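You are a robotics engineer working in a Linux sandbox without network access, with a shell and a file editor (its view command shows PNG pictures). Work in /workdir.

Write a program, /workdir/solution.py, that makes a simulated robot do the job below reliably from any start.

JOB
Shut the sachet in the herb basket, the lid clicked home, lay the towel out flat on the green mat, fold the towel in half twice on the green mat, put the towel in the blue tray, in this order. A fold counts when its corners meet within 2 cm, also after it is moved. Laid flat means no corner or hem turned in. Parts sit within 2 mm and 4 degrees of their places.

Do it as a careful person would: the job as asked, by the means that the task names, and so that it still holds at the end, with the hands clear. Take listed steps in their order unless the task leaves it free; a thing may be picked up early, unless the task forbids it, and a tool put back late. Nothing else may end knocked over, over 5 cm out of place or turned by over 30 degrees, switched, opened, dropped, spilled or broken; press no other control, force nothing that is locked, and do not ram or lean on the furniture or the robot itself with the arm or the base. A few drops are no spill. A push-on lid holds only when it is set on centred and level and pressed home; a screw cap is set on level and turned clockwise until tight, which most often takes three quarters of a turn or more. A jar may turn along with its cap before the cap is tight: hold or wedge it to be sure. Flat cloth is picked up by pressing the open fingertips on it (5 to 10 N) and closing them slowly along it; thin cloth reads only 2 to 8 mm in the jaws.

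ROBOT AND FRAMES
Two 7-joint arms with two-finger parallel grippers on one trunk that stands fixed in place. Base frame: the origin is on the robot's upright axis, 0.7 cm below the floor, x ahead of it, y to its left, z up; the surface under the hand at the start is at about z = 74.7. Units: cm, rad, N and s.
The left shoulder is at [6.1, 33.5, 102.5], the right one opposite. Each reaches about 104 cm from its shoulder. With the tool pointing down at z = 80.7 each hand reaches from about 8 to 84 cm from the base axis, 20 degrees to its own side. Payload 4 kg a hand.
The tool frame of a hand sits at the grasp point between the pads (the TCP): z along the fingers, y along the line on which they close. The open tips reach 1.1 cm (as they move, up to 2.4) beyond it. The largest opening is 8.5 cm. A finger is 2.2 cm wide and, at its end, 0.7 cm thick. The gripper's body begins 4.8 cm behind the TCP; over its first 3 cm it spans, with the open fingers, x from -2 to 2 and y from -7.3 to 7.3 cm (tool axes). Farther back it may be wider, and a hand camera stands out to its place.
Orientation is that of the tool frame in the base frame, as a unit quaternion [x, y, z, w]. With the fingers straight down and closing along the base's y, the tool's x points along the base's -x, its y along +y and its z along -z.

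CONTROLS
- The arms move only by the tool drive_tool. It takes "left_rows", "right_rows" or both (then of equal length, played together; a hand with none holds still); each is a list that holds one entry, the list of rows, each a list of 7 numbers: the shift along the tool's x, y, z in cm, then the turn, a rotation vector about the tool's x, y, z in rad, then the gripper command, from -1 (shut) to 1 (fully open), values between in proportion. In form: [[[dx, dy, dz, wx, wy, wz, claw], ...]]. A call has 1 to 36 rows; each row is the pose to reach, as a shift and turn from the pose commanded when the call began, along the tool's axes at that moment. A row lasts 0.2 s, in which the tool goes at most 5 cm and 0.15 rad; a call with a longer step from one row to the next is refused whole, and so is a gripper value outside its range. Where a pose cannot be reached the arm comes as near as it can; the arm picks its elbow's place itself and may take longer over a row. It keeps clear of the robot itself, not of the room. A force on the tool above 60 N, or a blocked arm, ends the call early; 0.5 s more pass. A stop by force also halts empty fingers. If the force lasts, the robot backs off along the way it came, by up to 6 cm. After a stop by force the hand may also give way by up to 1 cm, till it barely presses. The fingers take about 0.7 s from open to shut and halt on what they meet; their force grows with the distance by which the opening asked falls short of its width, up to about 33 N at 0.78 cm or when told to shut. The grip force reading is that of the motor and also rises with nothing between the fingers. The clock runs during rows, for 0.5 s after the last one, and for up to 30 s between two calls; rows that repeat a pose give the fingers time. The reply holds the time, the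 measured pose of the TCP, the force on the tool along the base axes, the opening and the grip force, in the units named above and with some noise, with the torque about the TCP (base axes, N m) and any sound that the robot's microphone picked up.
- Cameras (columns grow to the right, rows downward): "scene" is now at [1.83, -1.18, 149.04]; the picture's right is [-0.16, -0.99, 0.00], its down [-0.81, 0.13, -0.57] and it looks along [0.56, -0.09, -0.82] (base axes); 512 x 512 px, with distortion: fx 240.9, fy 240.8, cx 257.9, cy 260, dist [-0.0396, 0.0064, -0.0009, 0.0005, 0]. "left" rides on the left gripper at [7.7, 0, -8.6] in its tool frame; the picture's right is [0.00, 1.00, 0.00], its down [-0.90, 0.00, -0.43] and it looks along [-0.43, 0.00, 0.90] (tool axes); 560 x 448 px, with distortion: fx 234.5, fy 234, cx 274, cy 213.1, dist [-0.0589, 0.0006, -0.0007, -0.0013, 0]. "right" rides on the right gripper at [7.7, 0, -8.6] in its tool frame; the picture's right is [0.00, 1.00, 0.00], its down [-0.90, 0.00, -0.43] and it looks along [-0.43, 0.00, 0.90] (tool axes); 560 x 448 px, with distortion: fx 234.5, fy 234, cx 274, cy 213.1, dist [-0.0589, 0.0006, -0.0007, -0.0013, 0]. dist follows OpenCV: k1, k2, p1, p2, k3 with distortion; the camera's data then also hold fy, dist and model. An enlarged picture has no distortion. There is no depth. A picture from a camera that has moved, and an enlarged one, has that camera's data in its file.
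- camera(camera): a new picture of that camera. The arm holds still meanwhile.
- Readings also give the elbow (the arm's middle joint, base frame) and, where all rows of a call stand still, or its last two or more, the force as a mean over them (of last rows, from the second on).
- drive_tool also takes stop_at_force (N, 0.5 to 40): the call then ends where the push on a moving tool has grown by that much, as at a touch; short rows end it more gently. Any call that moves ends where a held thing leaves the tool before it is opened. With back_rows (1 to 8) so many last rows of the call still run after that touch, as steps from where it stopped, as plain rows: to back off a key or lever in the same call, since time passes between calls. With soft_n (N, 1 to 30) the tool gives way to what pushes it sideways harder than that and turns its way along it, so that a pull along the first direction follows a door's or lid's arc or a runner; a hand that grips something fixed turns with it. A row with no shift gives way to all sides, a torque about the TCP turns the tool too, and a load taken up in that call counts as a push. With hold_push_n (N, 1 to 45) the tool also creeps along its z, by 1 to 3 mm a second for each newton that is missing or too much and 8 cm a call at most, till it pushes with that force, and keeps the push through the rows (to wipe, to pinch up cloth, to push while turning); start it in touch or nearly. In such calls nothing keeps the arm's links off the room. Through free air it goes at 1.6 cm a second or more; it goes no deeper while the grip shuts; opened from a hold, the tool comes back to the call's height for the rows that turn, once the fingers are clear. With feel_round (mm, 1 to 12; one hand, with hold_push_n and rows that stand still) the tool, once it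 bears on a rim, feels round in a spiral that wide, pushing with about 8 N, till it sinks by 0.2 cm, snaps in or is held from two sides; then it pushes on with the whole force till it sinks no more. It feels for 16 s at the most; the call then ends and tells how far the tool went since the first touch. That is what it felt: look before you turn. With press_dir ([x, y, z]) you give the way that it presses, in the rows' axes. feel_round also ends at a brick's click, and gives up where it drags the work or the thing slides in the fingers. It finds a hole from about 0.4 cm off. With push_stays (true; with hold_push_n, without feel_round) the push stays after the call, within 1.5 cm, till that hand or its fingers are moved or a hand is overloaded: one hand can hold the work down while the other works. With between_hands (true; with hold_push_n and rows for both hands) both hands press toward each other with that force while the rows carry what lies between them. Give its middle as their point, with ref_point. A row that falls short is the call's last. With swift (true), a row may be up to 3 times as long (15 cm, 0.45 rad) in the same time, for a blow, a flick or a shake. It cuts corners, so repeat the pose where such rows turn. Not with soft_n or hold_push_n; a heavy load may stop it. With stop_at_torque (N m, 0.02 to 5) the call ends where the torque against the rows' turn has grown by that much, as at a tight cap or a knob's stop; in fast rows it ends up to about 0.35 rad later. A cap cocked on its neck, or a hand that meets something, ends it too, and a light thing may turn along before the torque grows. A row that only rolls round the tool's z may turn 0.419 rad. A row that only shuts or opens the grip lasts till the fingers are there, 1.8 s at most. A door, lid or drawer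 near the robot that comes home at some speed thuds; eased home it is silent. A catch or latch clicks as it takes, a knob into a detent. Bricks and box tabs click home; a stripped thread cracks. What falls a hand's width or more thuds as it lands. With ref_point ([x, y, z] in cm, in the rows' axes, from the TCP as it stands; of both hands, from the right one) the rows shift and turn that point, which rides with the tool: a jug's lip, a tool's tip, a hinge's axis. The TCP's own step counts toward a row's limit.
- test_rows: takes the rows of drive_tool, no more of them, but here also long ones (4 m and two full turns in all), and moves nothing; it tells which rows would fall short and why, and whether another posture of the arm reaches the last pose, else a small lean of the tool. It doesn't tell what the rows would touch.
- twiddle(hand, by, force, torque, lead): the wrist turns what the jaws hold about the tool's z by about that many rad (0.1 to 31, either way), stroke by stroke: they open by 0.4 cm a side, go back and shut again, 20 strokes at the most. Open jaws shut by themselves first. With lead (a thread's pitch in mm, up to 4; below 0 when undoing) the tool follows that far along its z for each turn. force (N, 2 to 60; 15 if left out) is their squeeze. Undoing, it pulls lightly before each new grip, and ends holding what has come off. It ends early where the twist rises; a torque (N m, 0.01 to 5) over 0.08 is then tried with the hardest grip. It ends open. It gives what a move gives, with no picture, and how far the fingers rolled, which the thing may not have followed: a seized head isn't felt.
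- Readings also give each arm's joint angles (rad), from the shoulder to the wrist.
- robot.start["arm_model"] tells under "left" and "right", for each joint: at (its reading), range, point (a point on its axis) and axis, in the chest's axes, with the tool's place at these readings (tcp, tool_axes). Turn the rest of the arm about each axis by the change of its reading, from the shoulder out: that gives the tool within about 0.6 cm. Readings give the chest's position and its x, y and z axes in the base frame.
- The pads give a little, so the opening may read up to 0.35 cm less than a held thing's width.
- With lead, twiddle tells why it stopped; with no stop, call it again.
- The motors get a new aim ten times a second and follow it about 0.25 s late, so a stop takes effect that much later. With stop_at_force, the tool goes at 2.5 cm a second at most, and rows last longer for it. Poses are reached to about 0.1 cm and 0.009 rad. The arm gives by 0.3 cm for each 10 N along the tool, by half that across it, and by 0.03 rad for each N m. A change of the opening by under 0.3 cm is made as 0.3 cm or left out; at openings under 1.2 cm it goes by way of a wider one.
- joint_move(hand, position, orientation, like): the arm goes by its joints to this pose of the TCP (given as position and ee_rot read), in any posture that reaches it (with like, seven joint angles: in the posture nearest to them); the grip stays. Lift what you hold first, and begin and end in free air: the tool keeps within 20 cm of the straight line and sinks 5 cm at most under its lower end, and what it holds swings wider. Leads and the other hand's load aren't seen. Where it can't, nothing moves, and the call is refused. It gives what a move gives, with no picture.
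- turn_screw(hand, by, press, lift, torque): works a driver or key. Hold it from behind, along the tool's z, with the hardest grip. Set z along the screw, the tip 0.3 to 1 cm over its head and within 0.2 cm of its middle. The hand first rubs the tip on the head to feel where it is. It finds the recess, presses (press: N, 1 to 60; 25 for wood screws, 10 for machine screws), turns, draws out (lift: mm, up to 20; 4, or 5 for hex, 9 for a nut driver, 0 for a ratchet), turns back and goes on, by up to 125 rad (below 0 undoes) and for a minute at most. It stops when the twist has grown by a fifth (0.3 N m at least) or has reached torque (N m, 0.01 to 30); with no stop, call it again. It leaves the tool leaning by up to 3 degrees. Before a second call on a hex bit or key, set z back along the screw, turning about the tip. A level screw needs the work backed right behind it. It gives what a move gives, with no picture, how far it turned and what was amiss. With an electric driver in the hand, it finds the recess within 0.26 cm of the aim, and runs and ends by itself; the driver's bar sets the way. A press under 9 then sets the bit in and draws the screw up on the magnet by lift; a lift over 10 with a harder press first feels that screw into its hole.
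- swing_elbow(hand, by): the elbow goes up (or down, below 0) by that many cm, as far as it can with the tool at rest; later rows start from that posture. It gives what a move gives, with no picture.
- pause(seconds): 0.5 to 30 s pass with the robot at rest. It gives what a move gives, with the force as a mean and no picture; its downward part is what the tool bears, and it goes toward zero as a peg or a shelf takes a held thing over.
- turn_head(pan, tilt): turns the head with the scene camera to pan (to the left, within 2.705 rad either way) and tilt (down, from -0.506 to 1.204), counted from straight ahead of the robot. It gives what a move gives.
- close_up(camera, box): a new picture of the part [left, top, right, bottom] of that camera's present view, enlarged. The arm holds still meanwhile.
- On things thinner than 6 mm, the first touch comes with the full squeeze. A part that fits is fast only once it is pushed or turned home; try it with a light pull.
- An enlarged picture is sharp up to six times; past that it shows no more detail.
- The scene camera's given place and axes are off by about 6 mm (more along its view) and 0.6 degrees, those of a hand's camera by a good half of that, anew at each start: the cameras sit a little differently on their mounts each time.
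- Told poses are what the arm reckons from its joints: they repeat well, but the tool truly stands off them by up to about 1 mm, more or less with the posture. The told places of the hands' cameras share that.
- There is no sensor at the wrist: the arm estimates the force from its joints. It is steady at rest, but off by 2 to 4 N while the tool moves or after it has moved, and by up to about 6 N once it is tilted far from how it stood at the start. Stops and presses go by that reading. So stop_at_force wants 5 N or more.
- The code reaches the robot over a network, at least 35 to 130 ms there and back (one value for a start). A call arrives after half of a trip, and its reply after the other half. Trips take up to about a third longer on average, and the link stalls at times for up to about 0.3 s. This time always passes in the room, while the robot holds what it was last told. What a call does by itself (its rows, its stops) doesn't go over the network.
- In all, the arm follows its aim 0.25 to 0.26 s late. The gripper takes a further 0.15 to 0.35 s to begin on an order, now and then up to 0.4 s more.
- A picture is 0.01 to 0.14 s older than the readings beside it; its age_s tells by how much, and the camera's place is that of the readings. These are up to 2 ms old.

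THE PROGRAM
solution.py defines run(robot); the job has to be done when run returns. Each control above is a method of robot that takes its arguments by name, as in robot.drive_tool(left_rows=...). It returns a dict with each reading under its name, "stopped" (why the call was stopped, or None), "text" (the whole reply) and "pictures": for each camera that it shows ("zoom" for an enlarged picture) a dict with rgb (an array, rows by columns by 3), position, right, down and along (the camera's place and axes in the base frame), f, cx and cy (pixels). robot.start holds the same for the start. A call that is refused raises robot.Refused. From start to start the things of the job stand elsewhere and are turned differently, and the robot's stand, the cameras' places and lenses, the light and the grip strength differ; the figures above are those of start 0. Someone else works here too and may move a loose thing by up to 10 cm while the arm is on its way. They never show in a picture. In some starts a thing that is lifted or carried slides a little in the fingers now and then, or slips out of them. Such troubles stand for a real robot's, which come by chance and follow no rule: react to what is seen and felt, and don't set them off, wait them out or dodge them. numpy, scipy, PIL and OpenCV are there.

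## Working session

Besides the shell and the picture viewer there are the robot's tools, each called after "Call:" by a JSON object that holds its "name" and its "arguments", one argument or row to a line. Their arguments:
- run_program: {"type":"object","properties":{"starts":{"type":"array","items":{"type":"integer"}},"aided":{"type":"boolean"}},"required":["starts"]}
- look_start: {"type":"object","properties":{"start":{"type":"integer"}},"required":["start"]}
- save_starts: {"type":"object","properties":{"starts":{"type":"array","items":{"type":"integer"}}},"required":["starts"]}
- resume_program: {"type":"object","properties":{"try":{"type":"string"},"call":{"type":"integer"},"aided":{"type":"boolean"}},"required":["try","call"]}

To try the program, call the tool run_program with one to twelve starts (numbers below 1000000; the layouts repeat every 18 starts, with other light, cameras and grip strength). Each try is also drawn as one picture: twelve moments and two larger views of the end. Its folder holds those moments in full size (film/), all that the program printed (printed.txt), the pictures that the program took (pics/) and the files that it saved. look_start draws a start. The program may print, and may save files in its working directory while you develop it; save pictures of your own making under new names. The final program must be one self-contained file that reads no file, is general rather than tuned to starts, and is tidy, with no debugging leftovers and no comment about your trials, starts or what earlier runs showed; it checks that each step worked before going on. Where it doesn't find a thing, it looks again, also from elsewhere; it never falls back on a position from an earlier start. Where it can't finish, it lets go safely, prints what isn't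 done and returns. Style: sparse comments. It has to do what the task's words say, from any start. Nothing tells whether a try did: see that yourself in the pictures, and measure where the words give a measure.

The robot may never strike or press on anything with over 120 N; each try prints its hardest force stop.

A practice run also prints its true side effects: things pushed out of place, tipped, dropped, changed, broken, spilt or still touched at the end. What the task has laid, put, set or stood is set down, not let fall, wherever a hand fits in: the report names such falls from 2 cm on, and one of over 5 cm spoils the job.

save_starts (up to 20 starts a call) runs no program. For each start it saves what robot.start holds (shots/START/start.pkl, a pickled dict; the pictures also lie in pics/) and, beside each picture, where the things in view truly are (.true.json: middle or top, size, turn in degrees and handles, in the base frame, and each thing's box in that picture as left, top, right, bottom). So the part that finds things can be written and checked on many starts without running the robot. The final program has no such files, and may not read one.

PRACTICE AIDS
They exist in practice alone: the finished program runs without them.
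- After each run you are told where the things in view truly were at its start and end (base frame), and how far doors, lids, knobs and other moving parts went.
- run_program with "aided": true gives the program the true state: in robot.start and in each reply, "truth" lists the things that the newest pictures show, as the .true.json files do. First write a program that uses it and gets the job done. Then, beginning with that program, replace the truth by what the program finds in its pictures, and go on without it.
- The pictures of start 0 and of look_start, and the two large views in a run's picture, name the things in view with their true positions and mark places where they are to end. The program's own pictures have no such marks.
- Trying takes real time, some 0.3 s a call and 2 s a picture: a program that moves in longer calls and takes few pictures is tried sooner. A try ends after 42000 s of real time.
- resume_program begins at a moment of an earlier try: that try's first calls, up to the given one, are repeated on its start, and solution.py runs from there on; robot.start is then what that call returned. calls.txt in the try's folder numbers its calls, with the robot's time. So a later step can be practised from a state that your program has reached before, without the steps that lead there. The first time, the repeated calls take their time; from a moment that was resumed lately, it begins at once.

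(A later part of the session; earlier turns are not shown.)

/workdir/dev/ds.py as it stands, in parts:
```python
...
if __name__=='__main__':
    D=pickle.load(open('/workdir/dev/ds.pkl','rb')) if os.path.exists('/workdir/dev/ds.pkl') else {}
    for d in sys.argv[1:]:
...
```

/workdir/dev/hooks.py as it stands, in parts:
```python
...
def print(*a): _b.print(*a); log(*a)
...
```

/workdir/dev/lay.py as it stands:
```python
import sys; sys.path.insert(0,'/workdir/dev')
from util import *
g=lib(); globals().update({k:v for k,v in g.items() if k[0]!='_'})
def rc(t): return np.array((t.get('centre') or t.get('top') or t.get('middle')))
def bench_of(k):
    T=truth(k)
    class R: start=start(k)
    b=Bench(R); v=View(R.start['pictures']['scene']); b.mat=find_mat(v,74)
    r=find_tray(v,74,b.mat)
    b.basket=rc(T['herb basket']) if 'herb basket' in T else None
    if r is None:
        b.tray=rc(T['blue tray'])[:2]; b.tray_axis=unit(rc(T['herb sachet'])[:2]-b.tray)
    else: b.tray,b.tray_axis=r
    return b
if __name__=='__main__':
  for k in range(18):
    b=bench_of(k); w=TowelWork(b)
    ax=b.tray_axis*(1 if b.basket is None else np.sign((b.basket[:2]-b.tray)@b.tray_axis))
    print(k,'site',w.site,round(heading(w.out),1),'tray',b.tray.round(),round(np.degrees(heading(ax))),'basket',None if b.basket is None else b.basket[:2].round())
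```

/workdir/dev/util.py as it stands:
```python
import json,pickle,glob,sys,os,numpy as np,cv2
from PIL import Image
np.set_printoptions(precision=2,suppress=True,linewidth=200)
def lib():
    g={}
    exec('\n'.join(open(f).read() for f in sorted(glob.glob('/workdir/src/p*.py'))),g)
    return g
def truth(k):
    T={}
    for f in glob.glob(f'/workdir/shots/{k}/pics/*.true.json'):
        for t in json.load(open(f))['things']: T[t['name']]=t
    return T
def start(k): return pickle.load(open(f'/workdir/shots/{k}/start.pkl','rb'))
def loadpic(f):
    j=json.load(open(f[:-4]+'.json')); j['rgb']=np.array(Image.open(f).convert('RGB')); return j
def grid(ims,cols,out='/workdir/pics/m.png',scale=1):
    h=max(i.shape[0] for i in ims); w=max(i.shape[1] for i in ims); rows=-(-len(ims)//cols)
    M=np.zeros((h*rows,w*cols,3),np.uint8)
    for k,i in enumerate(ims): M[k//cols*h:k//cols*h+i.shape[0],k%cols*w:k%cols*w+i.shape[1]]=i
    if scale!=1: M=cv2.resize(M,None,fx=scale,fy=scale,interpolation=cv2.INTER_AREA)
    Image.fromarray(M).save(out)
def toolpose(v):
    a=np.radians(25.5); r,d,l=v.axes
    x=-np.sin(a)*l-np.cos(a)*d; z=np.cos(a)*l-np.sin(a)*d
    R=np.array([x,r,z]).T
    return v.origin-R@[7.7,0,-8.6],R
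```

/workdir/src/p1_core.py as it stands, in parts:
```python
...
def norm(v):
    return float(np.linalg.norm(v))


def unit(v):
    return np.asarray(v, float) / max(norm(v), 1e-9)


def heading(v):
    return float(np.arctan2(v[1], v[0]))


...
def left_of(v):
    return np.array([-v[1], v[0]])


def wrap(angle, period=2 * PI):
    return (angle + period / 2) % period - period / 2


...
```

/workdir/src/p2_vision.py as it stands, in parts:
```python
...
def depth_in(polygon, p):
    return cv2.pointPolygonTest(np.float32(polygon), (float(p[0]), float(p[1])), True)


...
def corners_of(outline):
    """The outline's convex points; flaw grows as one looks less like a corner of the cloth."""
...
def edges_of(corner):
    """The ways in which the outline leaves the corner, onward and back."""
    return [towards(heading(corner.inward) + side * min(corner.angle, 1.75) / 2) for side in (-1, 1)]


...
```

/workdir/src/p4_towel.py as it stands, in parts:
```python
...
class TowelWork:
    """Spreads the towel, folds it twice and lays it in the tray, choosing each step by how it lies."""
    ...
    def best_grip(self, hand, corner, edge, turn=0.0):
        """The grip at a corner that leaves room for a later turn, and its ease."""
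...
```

View /workdir/pics/m.png

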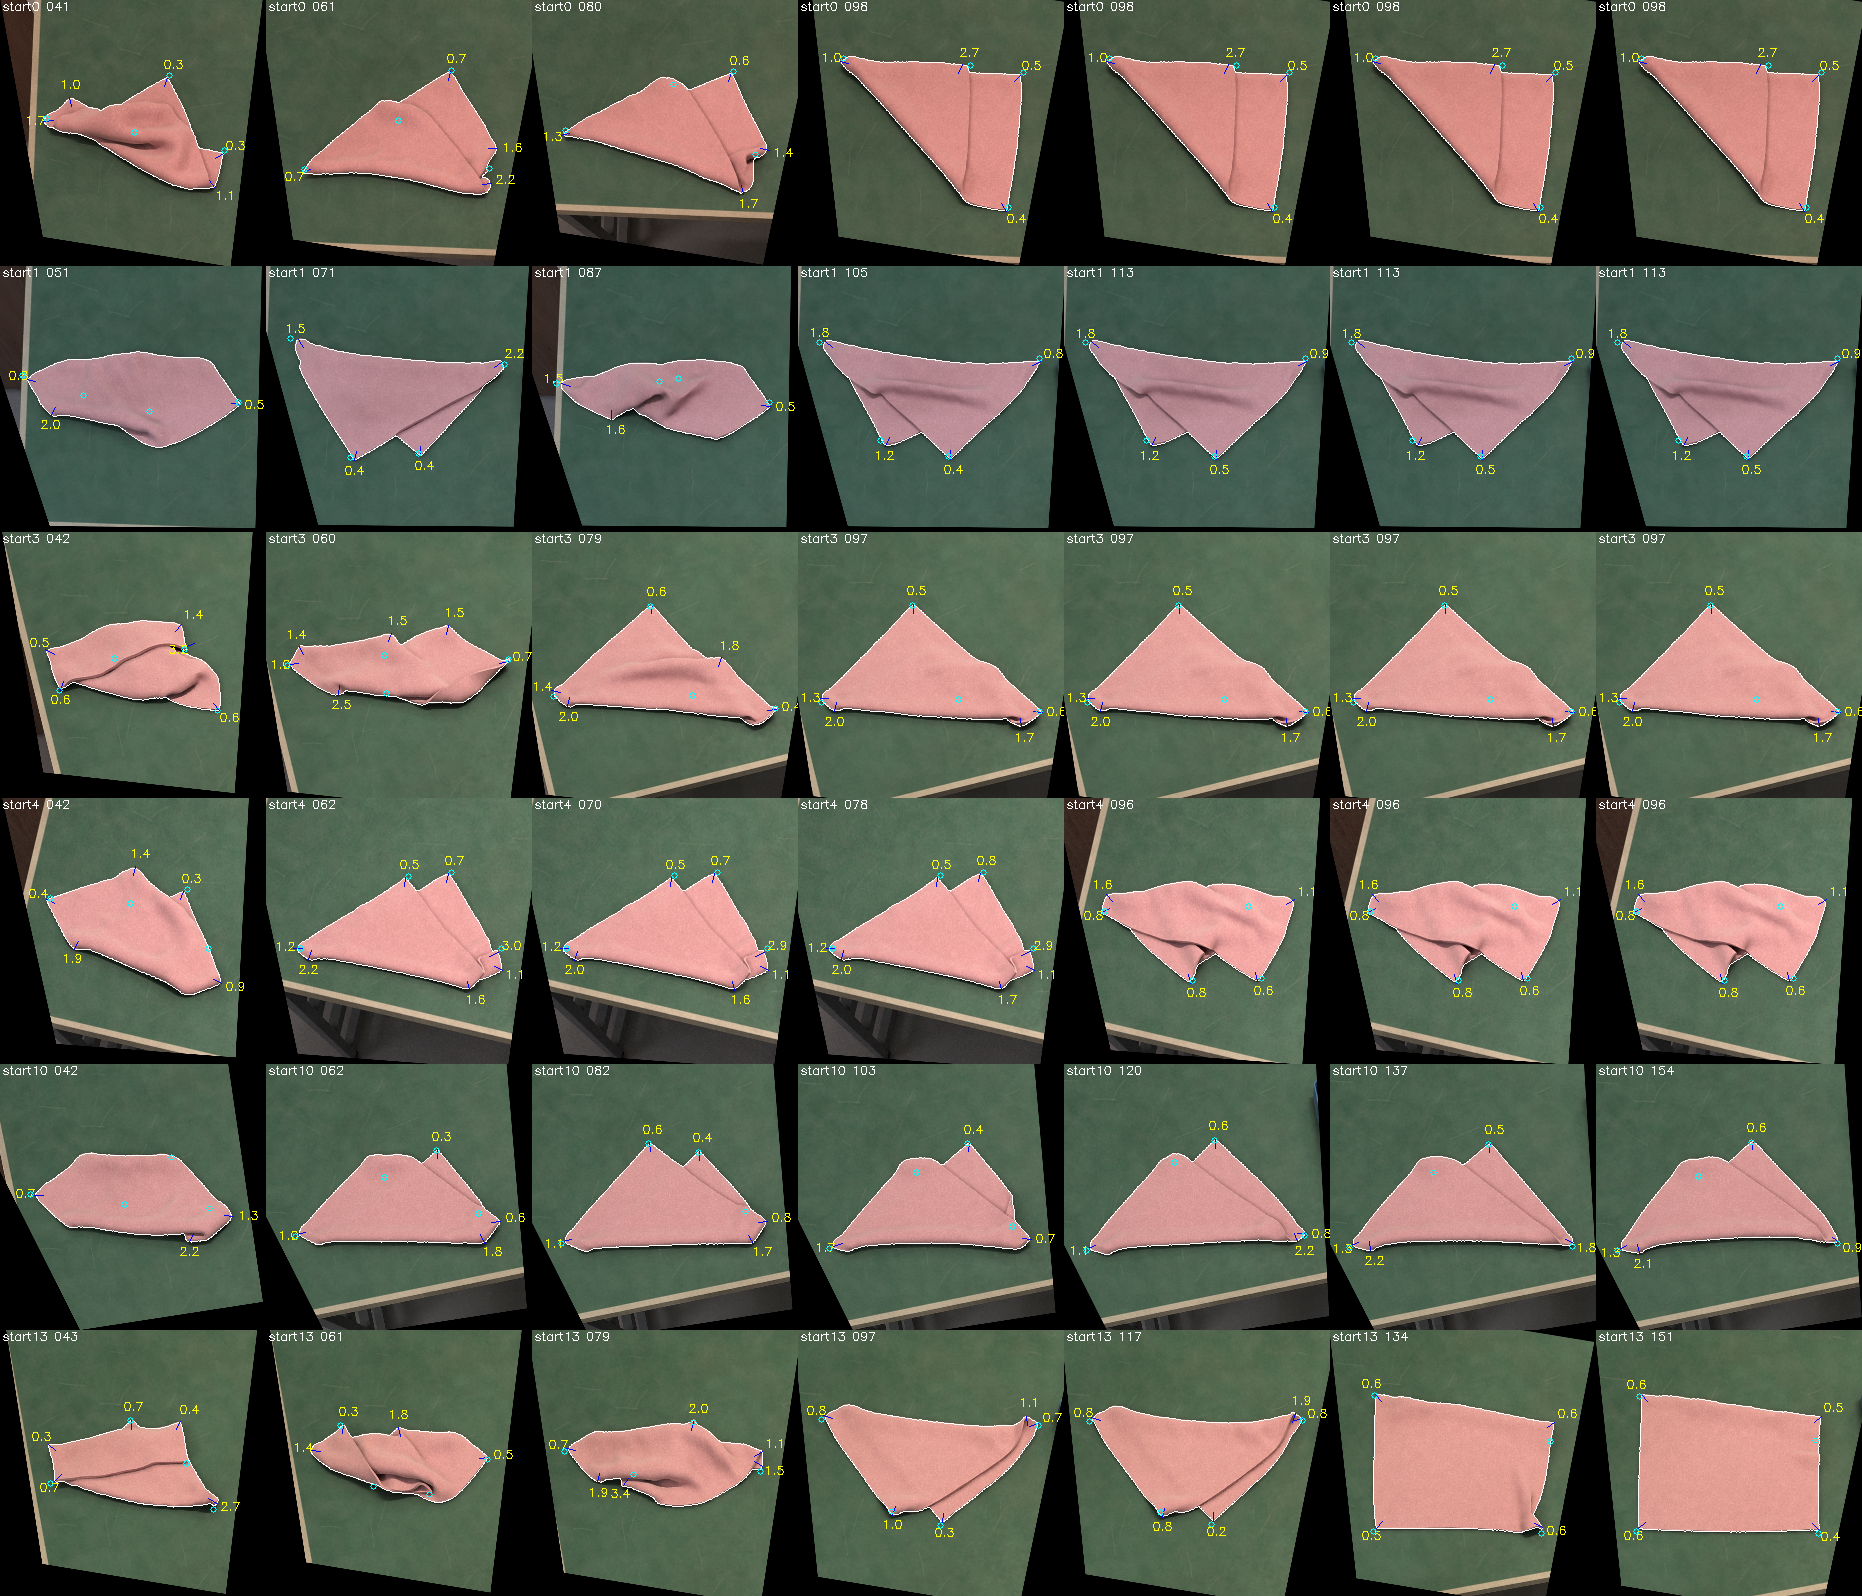

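```bash
cd /workdir && cat > dev/rej.py <<'P'
import sys; sys.path.insert(0,'/workdir/dev')
from lay import *
import re
D=pickle.load(open('/workdir/dev/ds.pkl','rb')); W={}
def wk(f):
    k=int(re.search(r'start(\d+)',f)[1])%18
    if k not in W: W[k]=TowelWork(bench_of(k))
    return W[k]
if __name__=='__main__':
  for f,(o,C,P,op,z) in D.items():
    if '040' not in f or not .33<op<.9: continue
    w=wk(f); w.bench.z=z; cs=corners_of(o)
    near=[min(cs,key=lambda c:norm(c.place-p)) for p in P]
    for i,j in ((0,3),(1,2)):
        a,b=near[i],near[j]
        if max(norm(a.place-P[i]),norm(b.place-P[j]))>2.5: continue
        way=unit(b.place-a.place)
        if (o.mean(0)-a.place)@left_of(way)<0: a,b,way=b,a,-way
        gap=norm(a.place-b.place)
        dep=np.array([depth_in(o,p) for p in np.linspace(a.place,b.place,40)])
        ask=np.arccos(np.clip([edges_of(a)[0]@way,-edges_of(b)[1]@way],-1,1))
        l,r=(a,b) if a.place[1]>b.place[1] else (b,a); line=unit(l.place-r.place); turn=wrap(heading(w.along)-heading(line))
        print(f[14:].replace('/pics/',' ')[:-9],'gap %.1f flaw %.1f %.1f'%(gap,a.flaw,b.flaw),'ask',ask,'dep %.1f'%dep.min(),'room %.2f %.2f'%(w.best_grip('left',l,-line,turn)[1],w.best_grip('right',r,line,turn)[1]),l.place.round(),r.place.round())
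P
python3 dev/rej.py
```

```text
8 040 gap 21.5 flaw 0.5 0.4 ask [0.26 0.51] dep -2.4 room 0.06 0.04 [68. -1.] [ 49. -12.]
14 040 gap 31.5 flaw 1.1 0.4 ask [0.44 0.4 ] dep -1.0 room 0.06 0.04 [64. 42.] [50. 14.]
14 040 gap 27.9 flaw 0.5 0.4 ask [0.72 0.07] dep -2.5 room 0.06 0.04 [46. 19.] [60. -5.]
0 041 gap 28.4 flaw 0.3 1.8 ask [0.16 0.27] dep -2.1 room 0.06 -0.74 [61. 40.] [71. 13.]
0 061 gap 39.1 flaw 0.7 0.7 ask [0.08 0.36] dep -0.3 room 0.06 -0.07 [44. 33.] [66.  0.]
0 080 gap 39.5 flaw 0.6 1.3 ask [0.03 0.25] dep -0.7 room 0.06 0.04 [44. 35.] [58. -3.]
0 098 gap 39.5 flaw 0.5 1.0 ask [0.03 0.5 ] dep -0.5 room 0.06 0.04 [70. 30.] [67. -9.]
0 098 gap 32.8 flaw 0.4 3.1 ask [0.43 0.28] dep -0.2 room 0.06 0.04 [69.  3.] [38. -6.]
0 151 gap 39.8 flaw 1.4 0.4 ask [0.02 0.  ] dep -0.2 room 0.06 0.04 [41. 31.] [38. -9.]
0 151 gap 39.8 flaw 1.4 0.4 ask [0.02 0.  ] dep -0.2 room 0.06 0.04 [41. 31.] [38. -9.]
1 071 gap 38.5 flaw 0.3 2.1 ask [0.07 0.51] dep -0.2 room 0.06 0.04 [41. 28.] [63. -4.]
1 071 gap 36.7 flaw 1.5 0.4 ask [0.81 0.07] dep -0.1 room 0.06 0.04 [68. 40.] [42. 13.]
1 105 gap 37.3 flaw 1.8 0.4 ask [0.48 0.02] dep -0.2 room 0.06 0.04 [66. 41.] [40. 14.]
1 105 gap 38.4 flaw 1.2 0.9 ask [0.21 0.56] dep -0.5 room 0.06 0.04 [43. 28.] [62. -6.]
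1 113 gap 37.3 flaw 1.9 0.5 ask [0.44 0.02] dep -0.2 room 0.06 0.04 [66. 41.] [40. 14.]
1 113 gap 38.4 flaw 1.1 0.8 ask [0.21 0.56] dep -0.4 room 0.06 0.04 [43. 28.] [62. -6.]
10 062 gap 35.7 flaw 0.3 1.0 ask [0.21 0.4 ] dep -0.7 room 0.06 -0.07 [38. 46.] [57. 16.]
10 082 gap 35.7 flaw 0.4 1.1 ask [0.2  0.35] dep -0.7 room 0.06 -0.17 [38. 46.] [57. 16.]
10 103 gap 37.1 flaw 0.4 1.7 ask [0.05 0.1 ] dep -0.4 room 0.06 -0.50 [38. 45.] [61. 16.]
10 120 gap 36.7 flaw 0.6 1.0 ask [0.08 0.28] dep -0.6 room 0.06 -0.68 [37. 46.] [61. 18.]
10 137 gap 37.8 flaw 0.5 1.3 ask [0.05 0.33] dep -0.8 room 0.06 -0.56 [38. 48.] [60. 18.]
10 154 gap 37.7 flaw 0.6 1.3 ask [0.02 0.37] dep -0.8 room 0.06 -0.70 [37. 48.] [61. 18.]
10 170 gap 37.4 flaw 0.5 1.6 ask [0.01 0.22] dep -0.2 room 0.06 -0.66 [38. 47.] [61. 18.]
10 170 gap 37.3 flaw 1.4 0.6 ask [0.48 0.05] dep -0.8 room 0.06 0.04 [60. 30.] [37.  1.]
10 204 gap 38.3 flaw 2.2 0.5 ask [0.28 0.04] dep -0.2 room 0.06 0.04 [36. 43.] [37.  5.]
10 204 gap 40.2 flaw 2.6 0.5 ask [0.59 0.1 ] dep -0.2 room 0.06 0.04 [38. 45.] [37.  5.]
11 042 gap 37.3 flaw 0.3 1.0 ask [0.06 0.57] dep -0.4 room 0.06 0.02 [57. 48.] [64. 11.]
11 100 gap 39.7 flaw 0.6 0.4 ask [0.05 0.02] dep -0.2 room 0.06 0.04 [38. 39.] [38. -1.]
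13 043 gap 21.3 flaw 0.7 0.7 ask [0.1  0.96] dep -0.2 room 0.06 -1.39 [54. 38.] [68. 21.]
13 079 gap 28.1 flaw 1.9 0.8 ask [0.34 0.39] dep -0.4 room 0.06 -0.40 [62. 39.] [68. 11.]
13 097 gap 37.5 flaw 1.1 0.7 ask [0.18 0.64] dep -0.2 room 0.06 0.04 [49. 16.] [ 69. -16.]
13 097 gap 34.7 flaw 0.8 0.3 ask [0.37 0.14] dep -0.5 room 0.06 0.04 [71. 31.] [47.  5.]
13 117 gap 37.3 flaw 0.8 0.6 ask [0.19 0.4 ] dep -0.3 room 0.04 0.04 [49. 15.] [ 70. -15.]
13 117 gap 34.8 flaw 0.8 0.2 ask [0.37 0.09] dep -0.5 room 0.06 0.04 [70. 31.] [48.  4.]
13 134 gap 36.2 flaw 0.6 0.7 ask [0.   0.12] dep -0.2 room 0.06 0.04 [40. 28.] [40. -8.]
13 185 gap 38.7 flaw 2.1 0.7 ask [0.34 0.13] dep -0.5 room 0.06 0.04 [43. 30.] [39. -8.]
13 185 gap 40.0 flaw 3.0 0.7 ask [0.56 0.19] dep -0.2 room 0.06 0.04 [46. 31.] [39. -8.]
15 061 gap 37.2 flaw 1.4 0.8 ask [0.7  0.14] dep -0.3 room 0.06 0.06 [60. 32.] [50. -3.]
15 100 gap 39.0 flaw 0.8 0.3 ask [0.03 0.07] dep -0.9 room 0.06 0.06 [41. 23.] [ 40. -16.]
15 100 gap 40.4 flaw 3.3 0.3 ask [0.7 0. ] dep -0.2 room 0.06 0.06 [44. 24.] [ 40. -16.]
16 043 gap 16.1 flaw 0.5 1.0 ask [0.14 1.87] dep -2.8 room 0.06 0.04 [68. 11.] [57. -1.]
16 080 gap 30.0 flaw 0.6 3.0 ask [0.08 0.8 ] dep -1.1 room 0.06 0.04 [64. 10.] [ 42. -10.]
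16 098 gap 30.9 flaw 0.6 2.8 ask [0.1  0.85] dep -1.3 room 0.06 0.04 [64. 12.] [41. -9.]
3 042 gap 15.7 flaw 0.5 3.6 ask [0.55 2.34] dep -0.7 room 0.06 0.04 [65. 13.] [51.  6.]
3 079 gap 35.4 flaw 0.4 0.6 ask [0.11 0.14] dep -1.7 room 0.06 0.04 [67. 16.] [ 44. -11.]
3 097 gap 36.5 flaw 0.5 0.5 ask [0.06 0.04] dep -0.5 room 0.06 0.04 [68. 17.] [ 44. -11.]
3 133 gap 39.0 flaw 2.0 0.4 ask [0.2  0.05] dep -0.2 room 0.06 0.04 [43. 31.] [43. -8.]
3 133 gap 40.7 flaw 3.0 0.4 ask [0.62 0.13] dep -0.2 room 0.06 0.04 [46. 33.] [43. -8.]
4 042 gap 29.9 flaw 0.3 0.4 ask [0.34 0.27] dep -0.9 room 0.06 -0.25 [68. 42.] [70. 12.]
4 062 gap 37.3 flaw 0.7 1.2 ask [0.   0.17] dep -0.7 room 0.06 -0.10 [49. 37.] [65.  3.]
4 062 gap 25.8 flaw 3.1 0.5 ask [0.24 0.17] dep -0.6 room 0.06 0.04 [64. 12.] [48. -8.]
4 070 gap 37.3 flaw 0.7 1.2 ask [0.   0.21] dep -0.7 room 0.06 -0.10 [49. 36.] [65.  3.]
4 070 gap 25.9 flaw 3.0 0.5 ask [0.24 0.16] dep -0.6 room 0.06 0.04 [64. 12.] [48. -8.]
4 078 gap 37.3 flaw 0.8 1.2 ask [0.01 0.22] dep -0.7 room 0.06 -0.10 [49. 37.] [65.  3.]
4 078 gap 25.8 flaw 3.0 0.5 ask [0.2  0.16] dep -0.6 room 0.06 0.04 [64. 12.] [48. -8.]
4 096 gap 37.2 flaw 0.8 0.6 ask [0.04 0.08] dep -1.4 room 0.06 0.04 [66. 42.] [51.  8.]
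4 133 gap 40.3 flaw 1.7 0.7 ask [0.29 0.08] dep -0.4 room 0.06 0.04 [48. 36.] [40. -4.]
4 133 gap 39.3 flaw 1.7 0.7 ask [0.14 0.06] dep -0.3 room 0.06 0.04 [47. 35.] [40. -4.]
5 059 gap 22.5 flaw 2.4 1.0 ask [1.07 1.27] dep -1.9 room 0.06 0.04 [57. 29.] [45. 10.]
5 095 gap 36.7 flaw 0.5 1.1 ask [0.01 0.46] dep -0.5 room 0.06 0.06 [41. 24.] [60. -7.]
5 112 gap 37.1 flaw 0.9 0.9 ask [0.16 0.1 ] dep -0.4 room 0.06 0.06 [68. 19.] [ 66. -19.]
5 130 gap 37.2 flaw 1.7 1.1 ask [0.32 0.13] dep -0.4 room 0.06 0.06 [69. 18.] [ 67. -19.]
5 147 gap 37.4 flaw 1.3 0.9 ask [0.24 0.07] dep -0.4 room 0.06 0.06 [68. 19.] [ 67. -19.]
5 165 gap 37.6 flaw 1.4 1.2 ask [0.23 0.06] dep -0.6 room 0.06 0.06 [68. 20.] [ 67. -18.]
5 181 gap 37.3 flaw 1.9 0.8 ask [0.35 0.14] dep -0.3 room 0.06 0.06 [68. 18.] [ 67. -19.]
```

```bash
cd /workdir && for s in 3 13; do echo "== $s"; sed -n '1,/>> F1/p' runs/040_start$s/log.txt | tail -24 | grep -v -E 'close_up|FORCE' | sed -E 's/F\[[^]]*\]//g' | cut -c1-150; done;  for s in 0 4 10 11 15; do echo "== $s"; sed -n '1,/>> F1/p' runs/040_start$s/log.txt | tail -24 | grep -E '^corner|F1' | cut -c1-76; done
```

```text
== 3
flat after 5
>> take l:c1+0.2 r:c2+1.1
#92 t=208.9 | L [73.12, 23.81, 84.26]  o=4.99 g=0.1 | R [73.03, -2.79, 84.58]  o=5.05 g=0.0
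#93 camera left ([[44.1, 32.0, 73.6], [73.2, 29.9, 73.6], [71.5, -8.6, 74.6], [43.2, -7.7, 73.6]], 0.98, 75.0)
corner left 1 err [ 0.13 -0.16] prior [0.14 0.11] h 0.3 flaw 0.4 tips [73.12 23.82 82.18]
#94 camera right ([[44.1, 32.0, 73.6], [73.2, 29.9, 73.6], [71.5, -8.6, 74.6], [43.2, -7.7, 73.6]], 0.98, 75.0)
corner right 2 err [-0.06 -0.28] prior [ 0.75 -0.78] h 1.3 flaw 0.5 tips [73.18 -2.72 82.51]
#95 t=210.2 | L [72.53, 27.84, 78.42]  o=4.21 g=0.0 | R [70.84, -7.35, 78.55]  o=4.23 g=0.0
#97 t=214.8 | R [70.84, -7.35, 75.82]  o=4.23 g=1.0
#98 t=217.0 | L [71.55, 27.87, 75.92]  o=1.39 g=0.0 | R [69.85, -7.45, 76.02]  o=1.36 g=0.5
#99 t=222.6 | L [71.52, 27.86, 75.91]  o=0.61 g=7.4 | R [69.67, -7.45, 75.94]  o=0.52 g=8.5
#100 t=225.9 | L [55.18, 29.68, 85.27]  o=0.55 g=7.4 | R [55.12, -5.84, 85.22]  o=0.52 g=8.3
#101 camera left ([[43.8, 32.0, 73.6], [55.7, 31.7, 83.2], [55.6, -7.7, 83.3], [43.0, -7.6, 73.6]], 0.59, 84.5)
corner left 0 err [-0.01 -0.15] prior [ 0.44 -0.14] h 0.3 flaw 0.5 tips [55.6  29.68 82.89]
#102 camera right ([[43.8, 32.0, 73.6], [55.7, 31.7, 83.2], [55.6, -7.7, 83.3], [43.0, -7.6, 73.6]], 0.59, 84.5)
corner right 3 err [ 0.03 -0.07] prior [ 0.16 -0.43] h 0.3 flaw 0.4 tips [55.52 -5.84 82.83]
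#103 t=227.8 | L [45.83, 30.65, 77.27]  o=0.55 g=6.1 | R [47.38, -4.87, 77.26]  o=0.52 g=8.0
#104 t=230.1 | L [45.87, 30.65, 77.26]  o=5.05 g=0.1 | R [47.28, -4.88, 77.26]  o=4.99 g=0.1
#105 t=231.1 | L [44.81, 30.73, 79.76]  o=5.05 g=0.1 | R [46.23, -4.84, 79.78]  o=4.99 g=0.2
#106 t=234.8 | L [33.08, 50.01, 104.07]  o=8.53 g=0.0 | R [32.96, -50.03, 104.06]  o=8.53 g=0.2
#107 camera scene ([[43.4, 32.0, 73.6], [44.4, 32.5, 75.6], [42.6, -6.5, 74.4], [42.9, -7.6, 73.6]], 0.52, 75.6)
>> F1 (0.9 0.6 2.0)(-0.4 1.1 0.8) top 2.3 [41.08 15.48]
== 13
flat after 8
>> take l:c1+0.5 r:c2+0.6
#139 t=313.7 | L [71.25, 22.0, 85.53]  o=4.92 g=0.1 | R [68.78, -4.95, 85.5]  o=4.99 g=0.0
#140 camera left ([[42.5, 31.1, 74.8], [71.7, 28.5, 74.8], [67.6, -11.2, 74.8], [38.5, -7.9, 74.8]], 1.0, 75.4)
corner left 1 err [-0.09 -0.2 ] prior [ 0.22 -0.4 ] h 0.2 flaw 0.2 tips [71.24 22.02 83.43]
#141 camera right ([[42.5, 31.1, 74.8], [71.7, 28.5, 74.8], [67.6, -11.2, 74.8], [38.5, -7.9, 74.8]], 1.0, 75.4)
corner right 2 err [0.1  0.18] prior [0.58 0.03] h 0.2 flaw 0.4 tips [68.79 -4.96 83.42]
#142 t=315.3 | L [70.8, 26.5, 79.51]  o=4.15 g=0.0 | R [67.11, -9.05, 79.46]  o=4.2 g=0.0
#143 t=317.5 | L [70.76, 26.42, 76.86]  o=4.2 g=0.0
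#145 t=322.3 | L [69.69, 26.56, 77.03]  o=1.37 g=0.1 | R [66.03, -8.93, 77.16]  o=1.25 g=0.8
#146 t=323.9 | L [69.62, 26.6, 77.02]  o=0.43 g=27.2 | R [65.92, -8.93, 77.14]  o=0.43 g=28.3
#147 t=326.5 | L [53.93, 28.35, 86.63]  o=0.43 g=27.6 | R [51.14, -6.73, 86.67]  o=0.43 g=27.8
#148 camera left ([[42.8, 31.3, 74.8], [54.7, 30.4, 84.5], [51.4, -8.6, 84.4], [38.6, -8.0, 74.8]], 0.58, 85.8)
corner left 0 err [-0.22 -0.13] prior [ 0.19 -0.53] h 0.2 flaw 0.3 tips [54.34 28.31 84.25]
#149 camera right ([[42.8, 31.3, 74.8], [54.7, 30.4, 84.5], [51.4, -8.6, 84.4], [38.6, -8.0, 74.8]], 0.57, 85.8)
corner right 3 err [0.03 0.08] prior [0.42 0.02] h 0.2 flaw 0.3 tips [51.57 -6.77 84.29]
#150 t=328.5 | L [44.94, 29.86, 78.53]  o=0.43 g=27.7 | R [43.24, -4.77, 78.61]  o=0.43 g=27.8
#151 t=330.1 | L [45.06, 29.8, 78.6]  o=4.99 g=0.1 | R [43.21, -4.76, 78.63]  o=4.97 g=0.1
#152 t=331.1 | L [44.04, 30.0, 81.13]  o=4.99 g=0.0 | R [42.21, -4.65, 81.15]  o=4.97 g=0.1
#153 t=335.8 | L [33.08, 49.84, 104.11]  o=8.33 g=0.0 | R [32.95, -49.92, 104.21]  o=8.28 g=0.0
#154 camera scene ([[42.6, 31.3, 74.8], [44.0, 32.0, 76.9], [37.8, -6.7, 75.7], [38.3, -7.9, 74.8]], 0.52, 76.9)
>> F1 (1.3 0.8 2.1)(-0.6 1.1 0.9) top 2.3 [40.62 15.58]
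== 0
corner left 3 err [ 0.07 -0.01] prior [-0.3  0.9] h 0.3 flaw 0.3 tips [69.91
corner right 0 err [0.   0.13] prior [-0.44  0.39] h 0.5 flaw 0.5 tips [67.6
corner left 2 err [-0.34  0.1 ] prior [-0.58  0.99] h 1.5 flaw 0.8 tips [52.
corner right 1 err [-0.01 -0.01] prior [-0.92  0.3 ] h 0.6 flaw 0.4 tips [49
>> F1 (0.5 0.1 0.9)(0.6 0.9 1.4) top 2.1 [40.88 15.81]
== 4
corner left 0 err [0.08 0.  ] prior [0.41 1.02] h 1.3 flaw 0.7 tips [75.44 2
corner right 3 err [-0.11 -0.  ] prior [-0.04  0.79] h 0.8 flaw 0.3 tips [ 6
corner left 1 err [-0.17 -0.18] prior [-0.45  0.8 ] h 0.4 flaw 0.2 tips [57.
corner right 2 err [-0.23 -0.06] prior [-0.61  0.91] h 0.6 flaw 0.5 tips [52
>> F1 (0.6 0.5 0.9)(0.2 0.9 1.6) top 2.1 [40.65 15.43]
== 10
corner left 2 err [ 0.14 -0.09] prior [-0.17 -0.15] h 0.3 flaw 0.3 tips [65.
corner right 1 err [ 0.14 -0.41] prior [ 0.28 -0.34] h 0.5 flaw 0.5 tips [65
corner left 3 err [ 0.03 -0.22] prior [ 0.25 -0.64] h 0.6 flaw 0.2 tips [47.
corner right 0 err [-0.26 -0.2 ] prior [ 0.1  -0.25] h 0.9 flaw 0.3 tips [48
>> F1 (1.2 0.5 1.7)(-0.3 1.2 0.4) top 2.3 [40.68 15.41]
== 11
corner left 3 err [0.07 0.01] prior [-0.18  1.02] h 0.3 flaw 0.3 tips [67.53
corner right 0 err [ 0.12 -0.18] prior [-0.7   1.27] h 0.4 flaw 0.3 tips [66
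corner left 2 err [-0.3  -0.15] prior [-0.09  1.08] h 1.2 flaw 0.6 tips [49.
corner right 1 err [-0.03 -0.52] prior [-0.66  1.35] h 0.3 flaw 0.7 tips [49
>> F1 (0.3 -0.2 0.5)(1.9 0.6 1.8) top 2.2 [40.48 16.08]
== 15
corner left 1 err [-0.05 -0.05] prior [ 0.96 -1.08] h 0.9 flaw 0.4 tips [70.
corner right 2 err [0.13 0.11] prior [ 0.58 -1.36] h 0.4 flaw 0.3 tips [ 69.
corner left 0 err [-0.04 -0.07] prior [ 0.64 -0.48] h 0.6 flaw 0.3 tips [53.
corner right 3 err [0.04 0.08] prior [ 0.04 -0.81] h 0.3 flaw 0.3 tips [ 51.
>> F1 (2.1 0.6 1.5)(0.7 0.6 1.0) top 2.2 [40.58 16.22]
```

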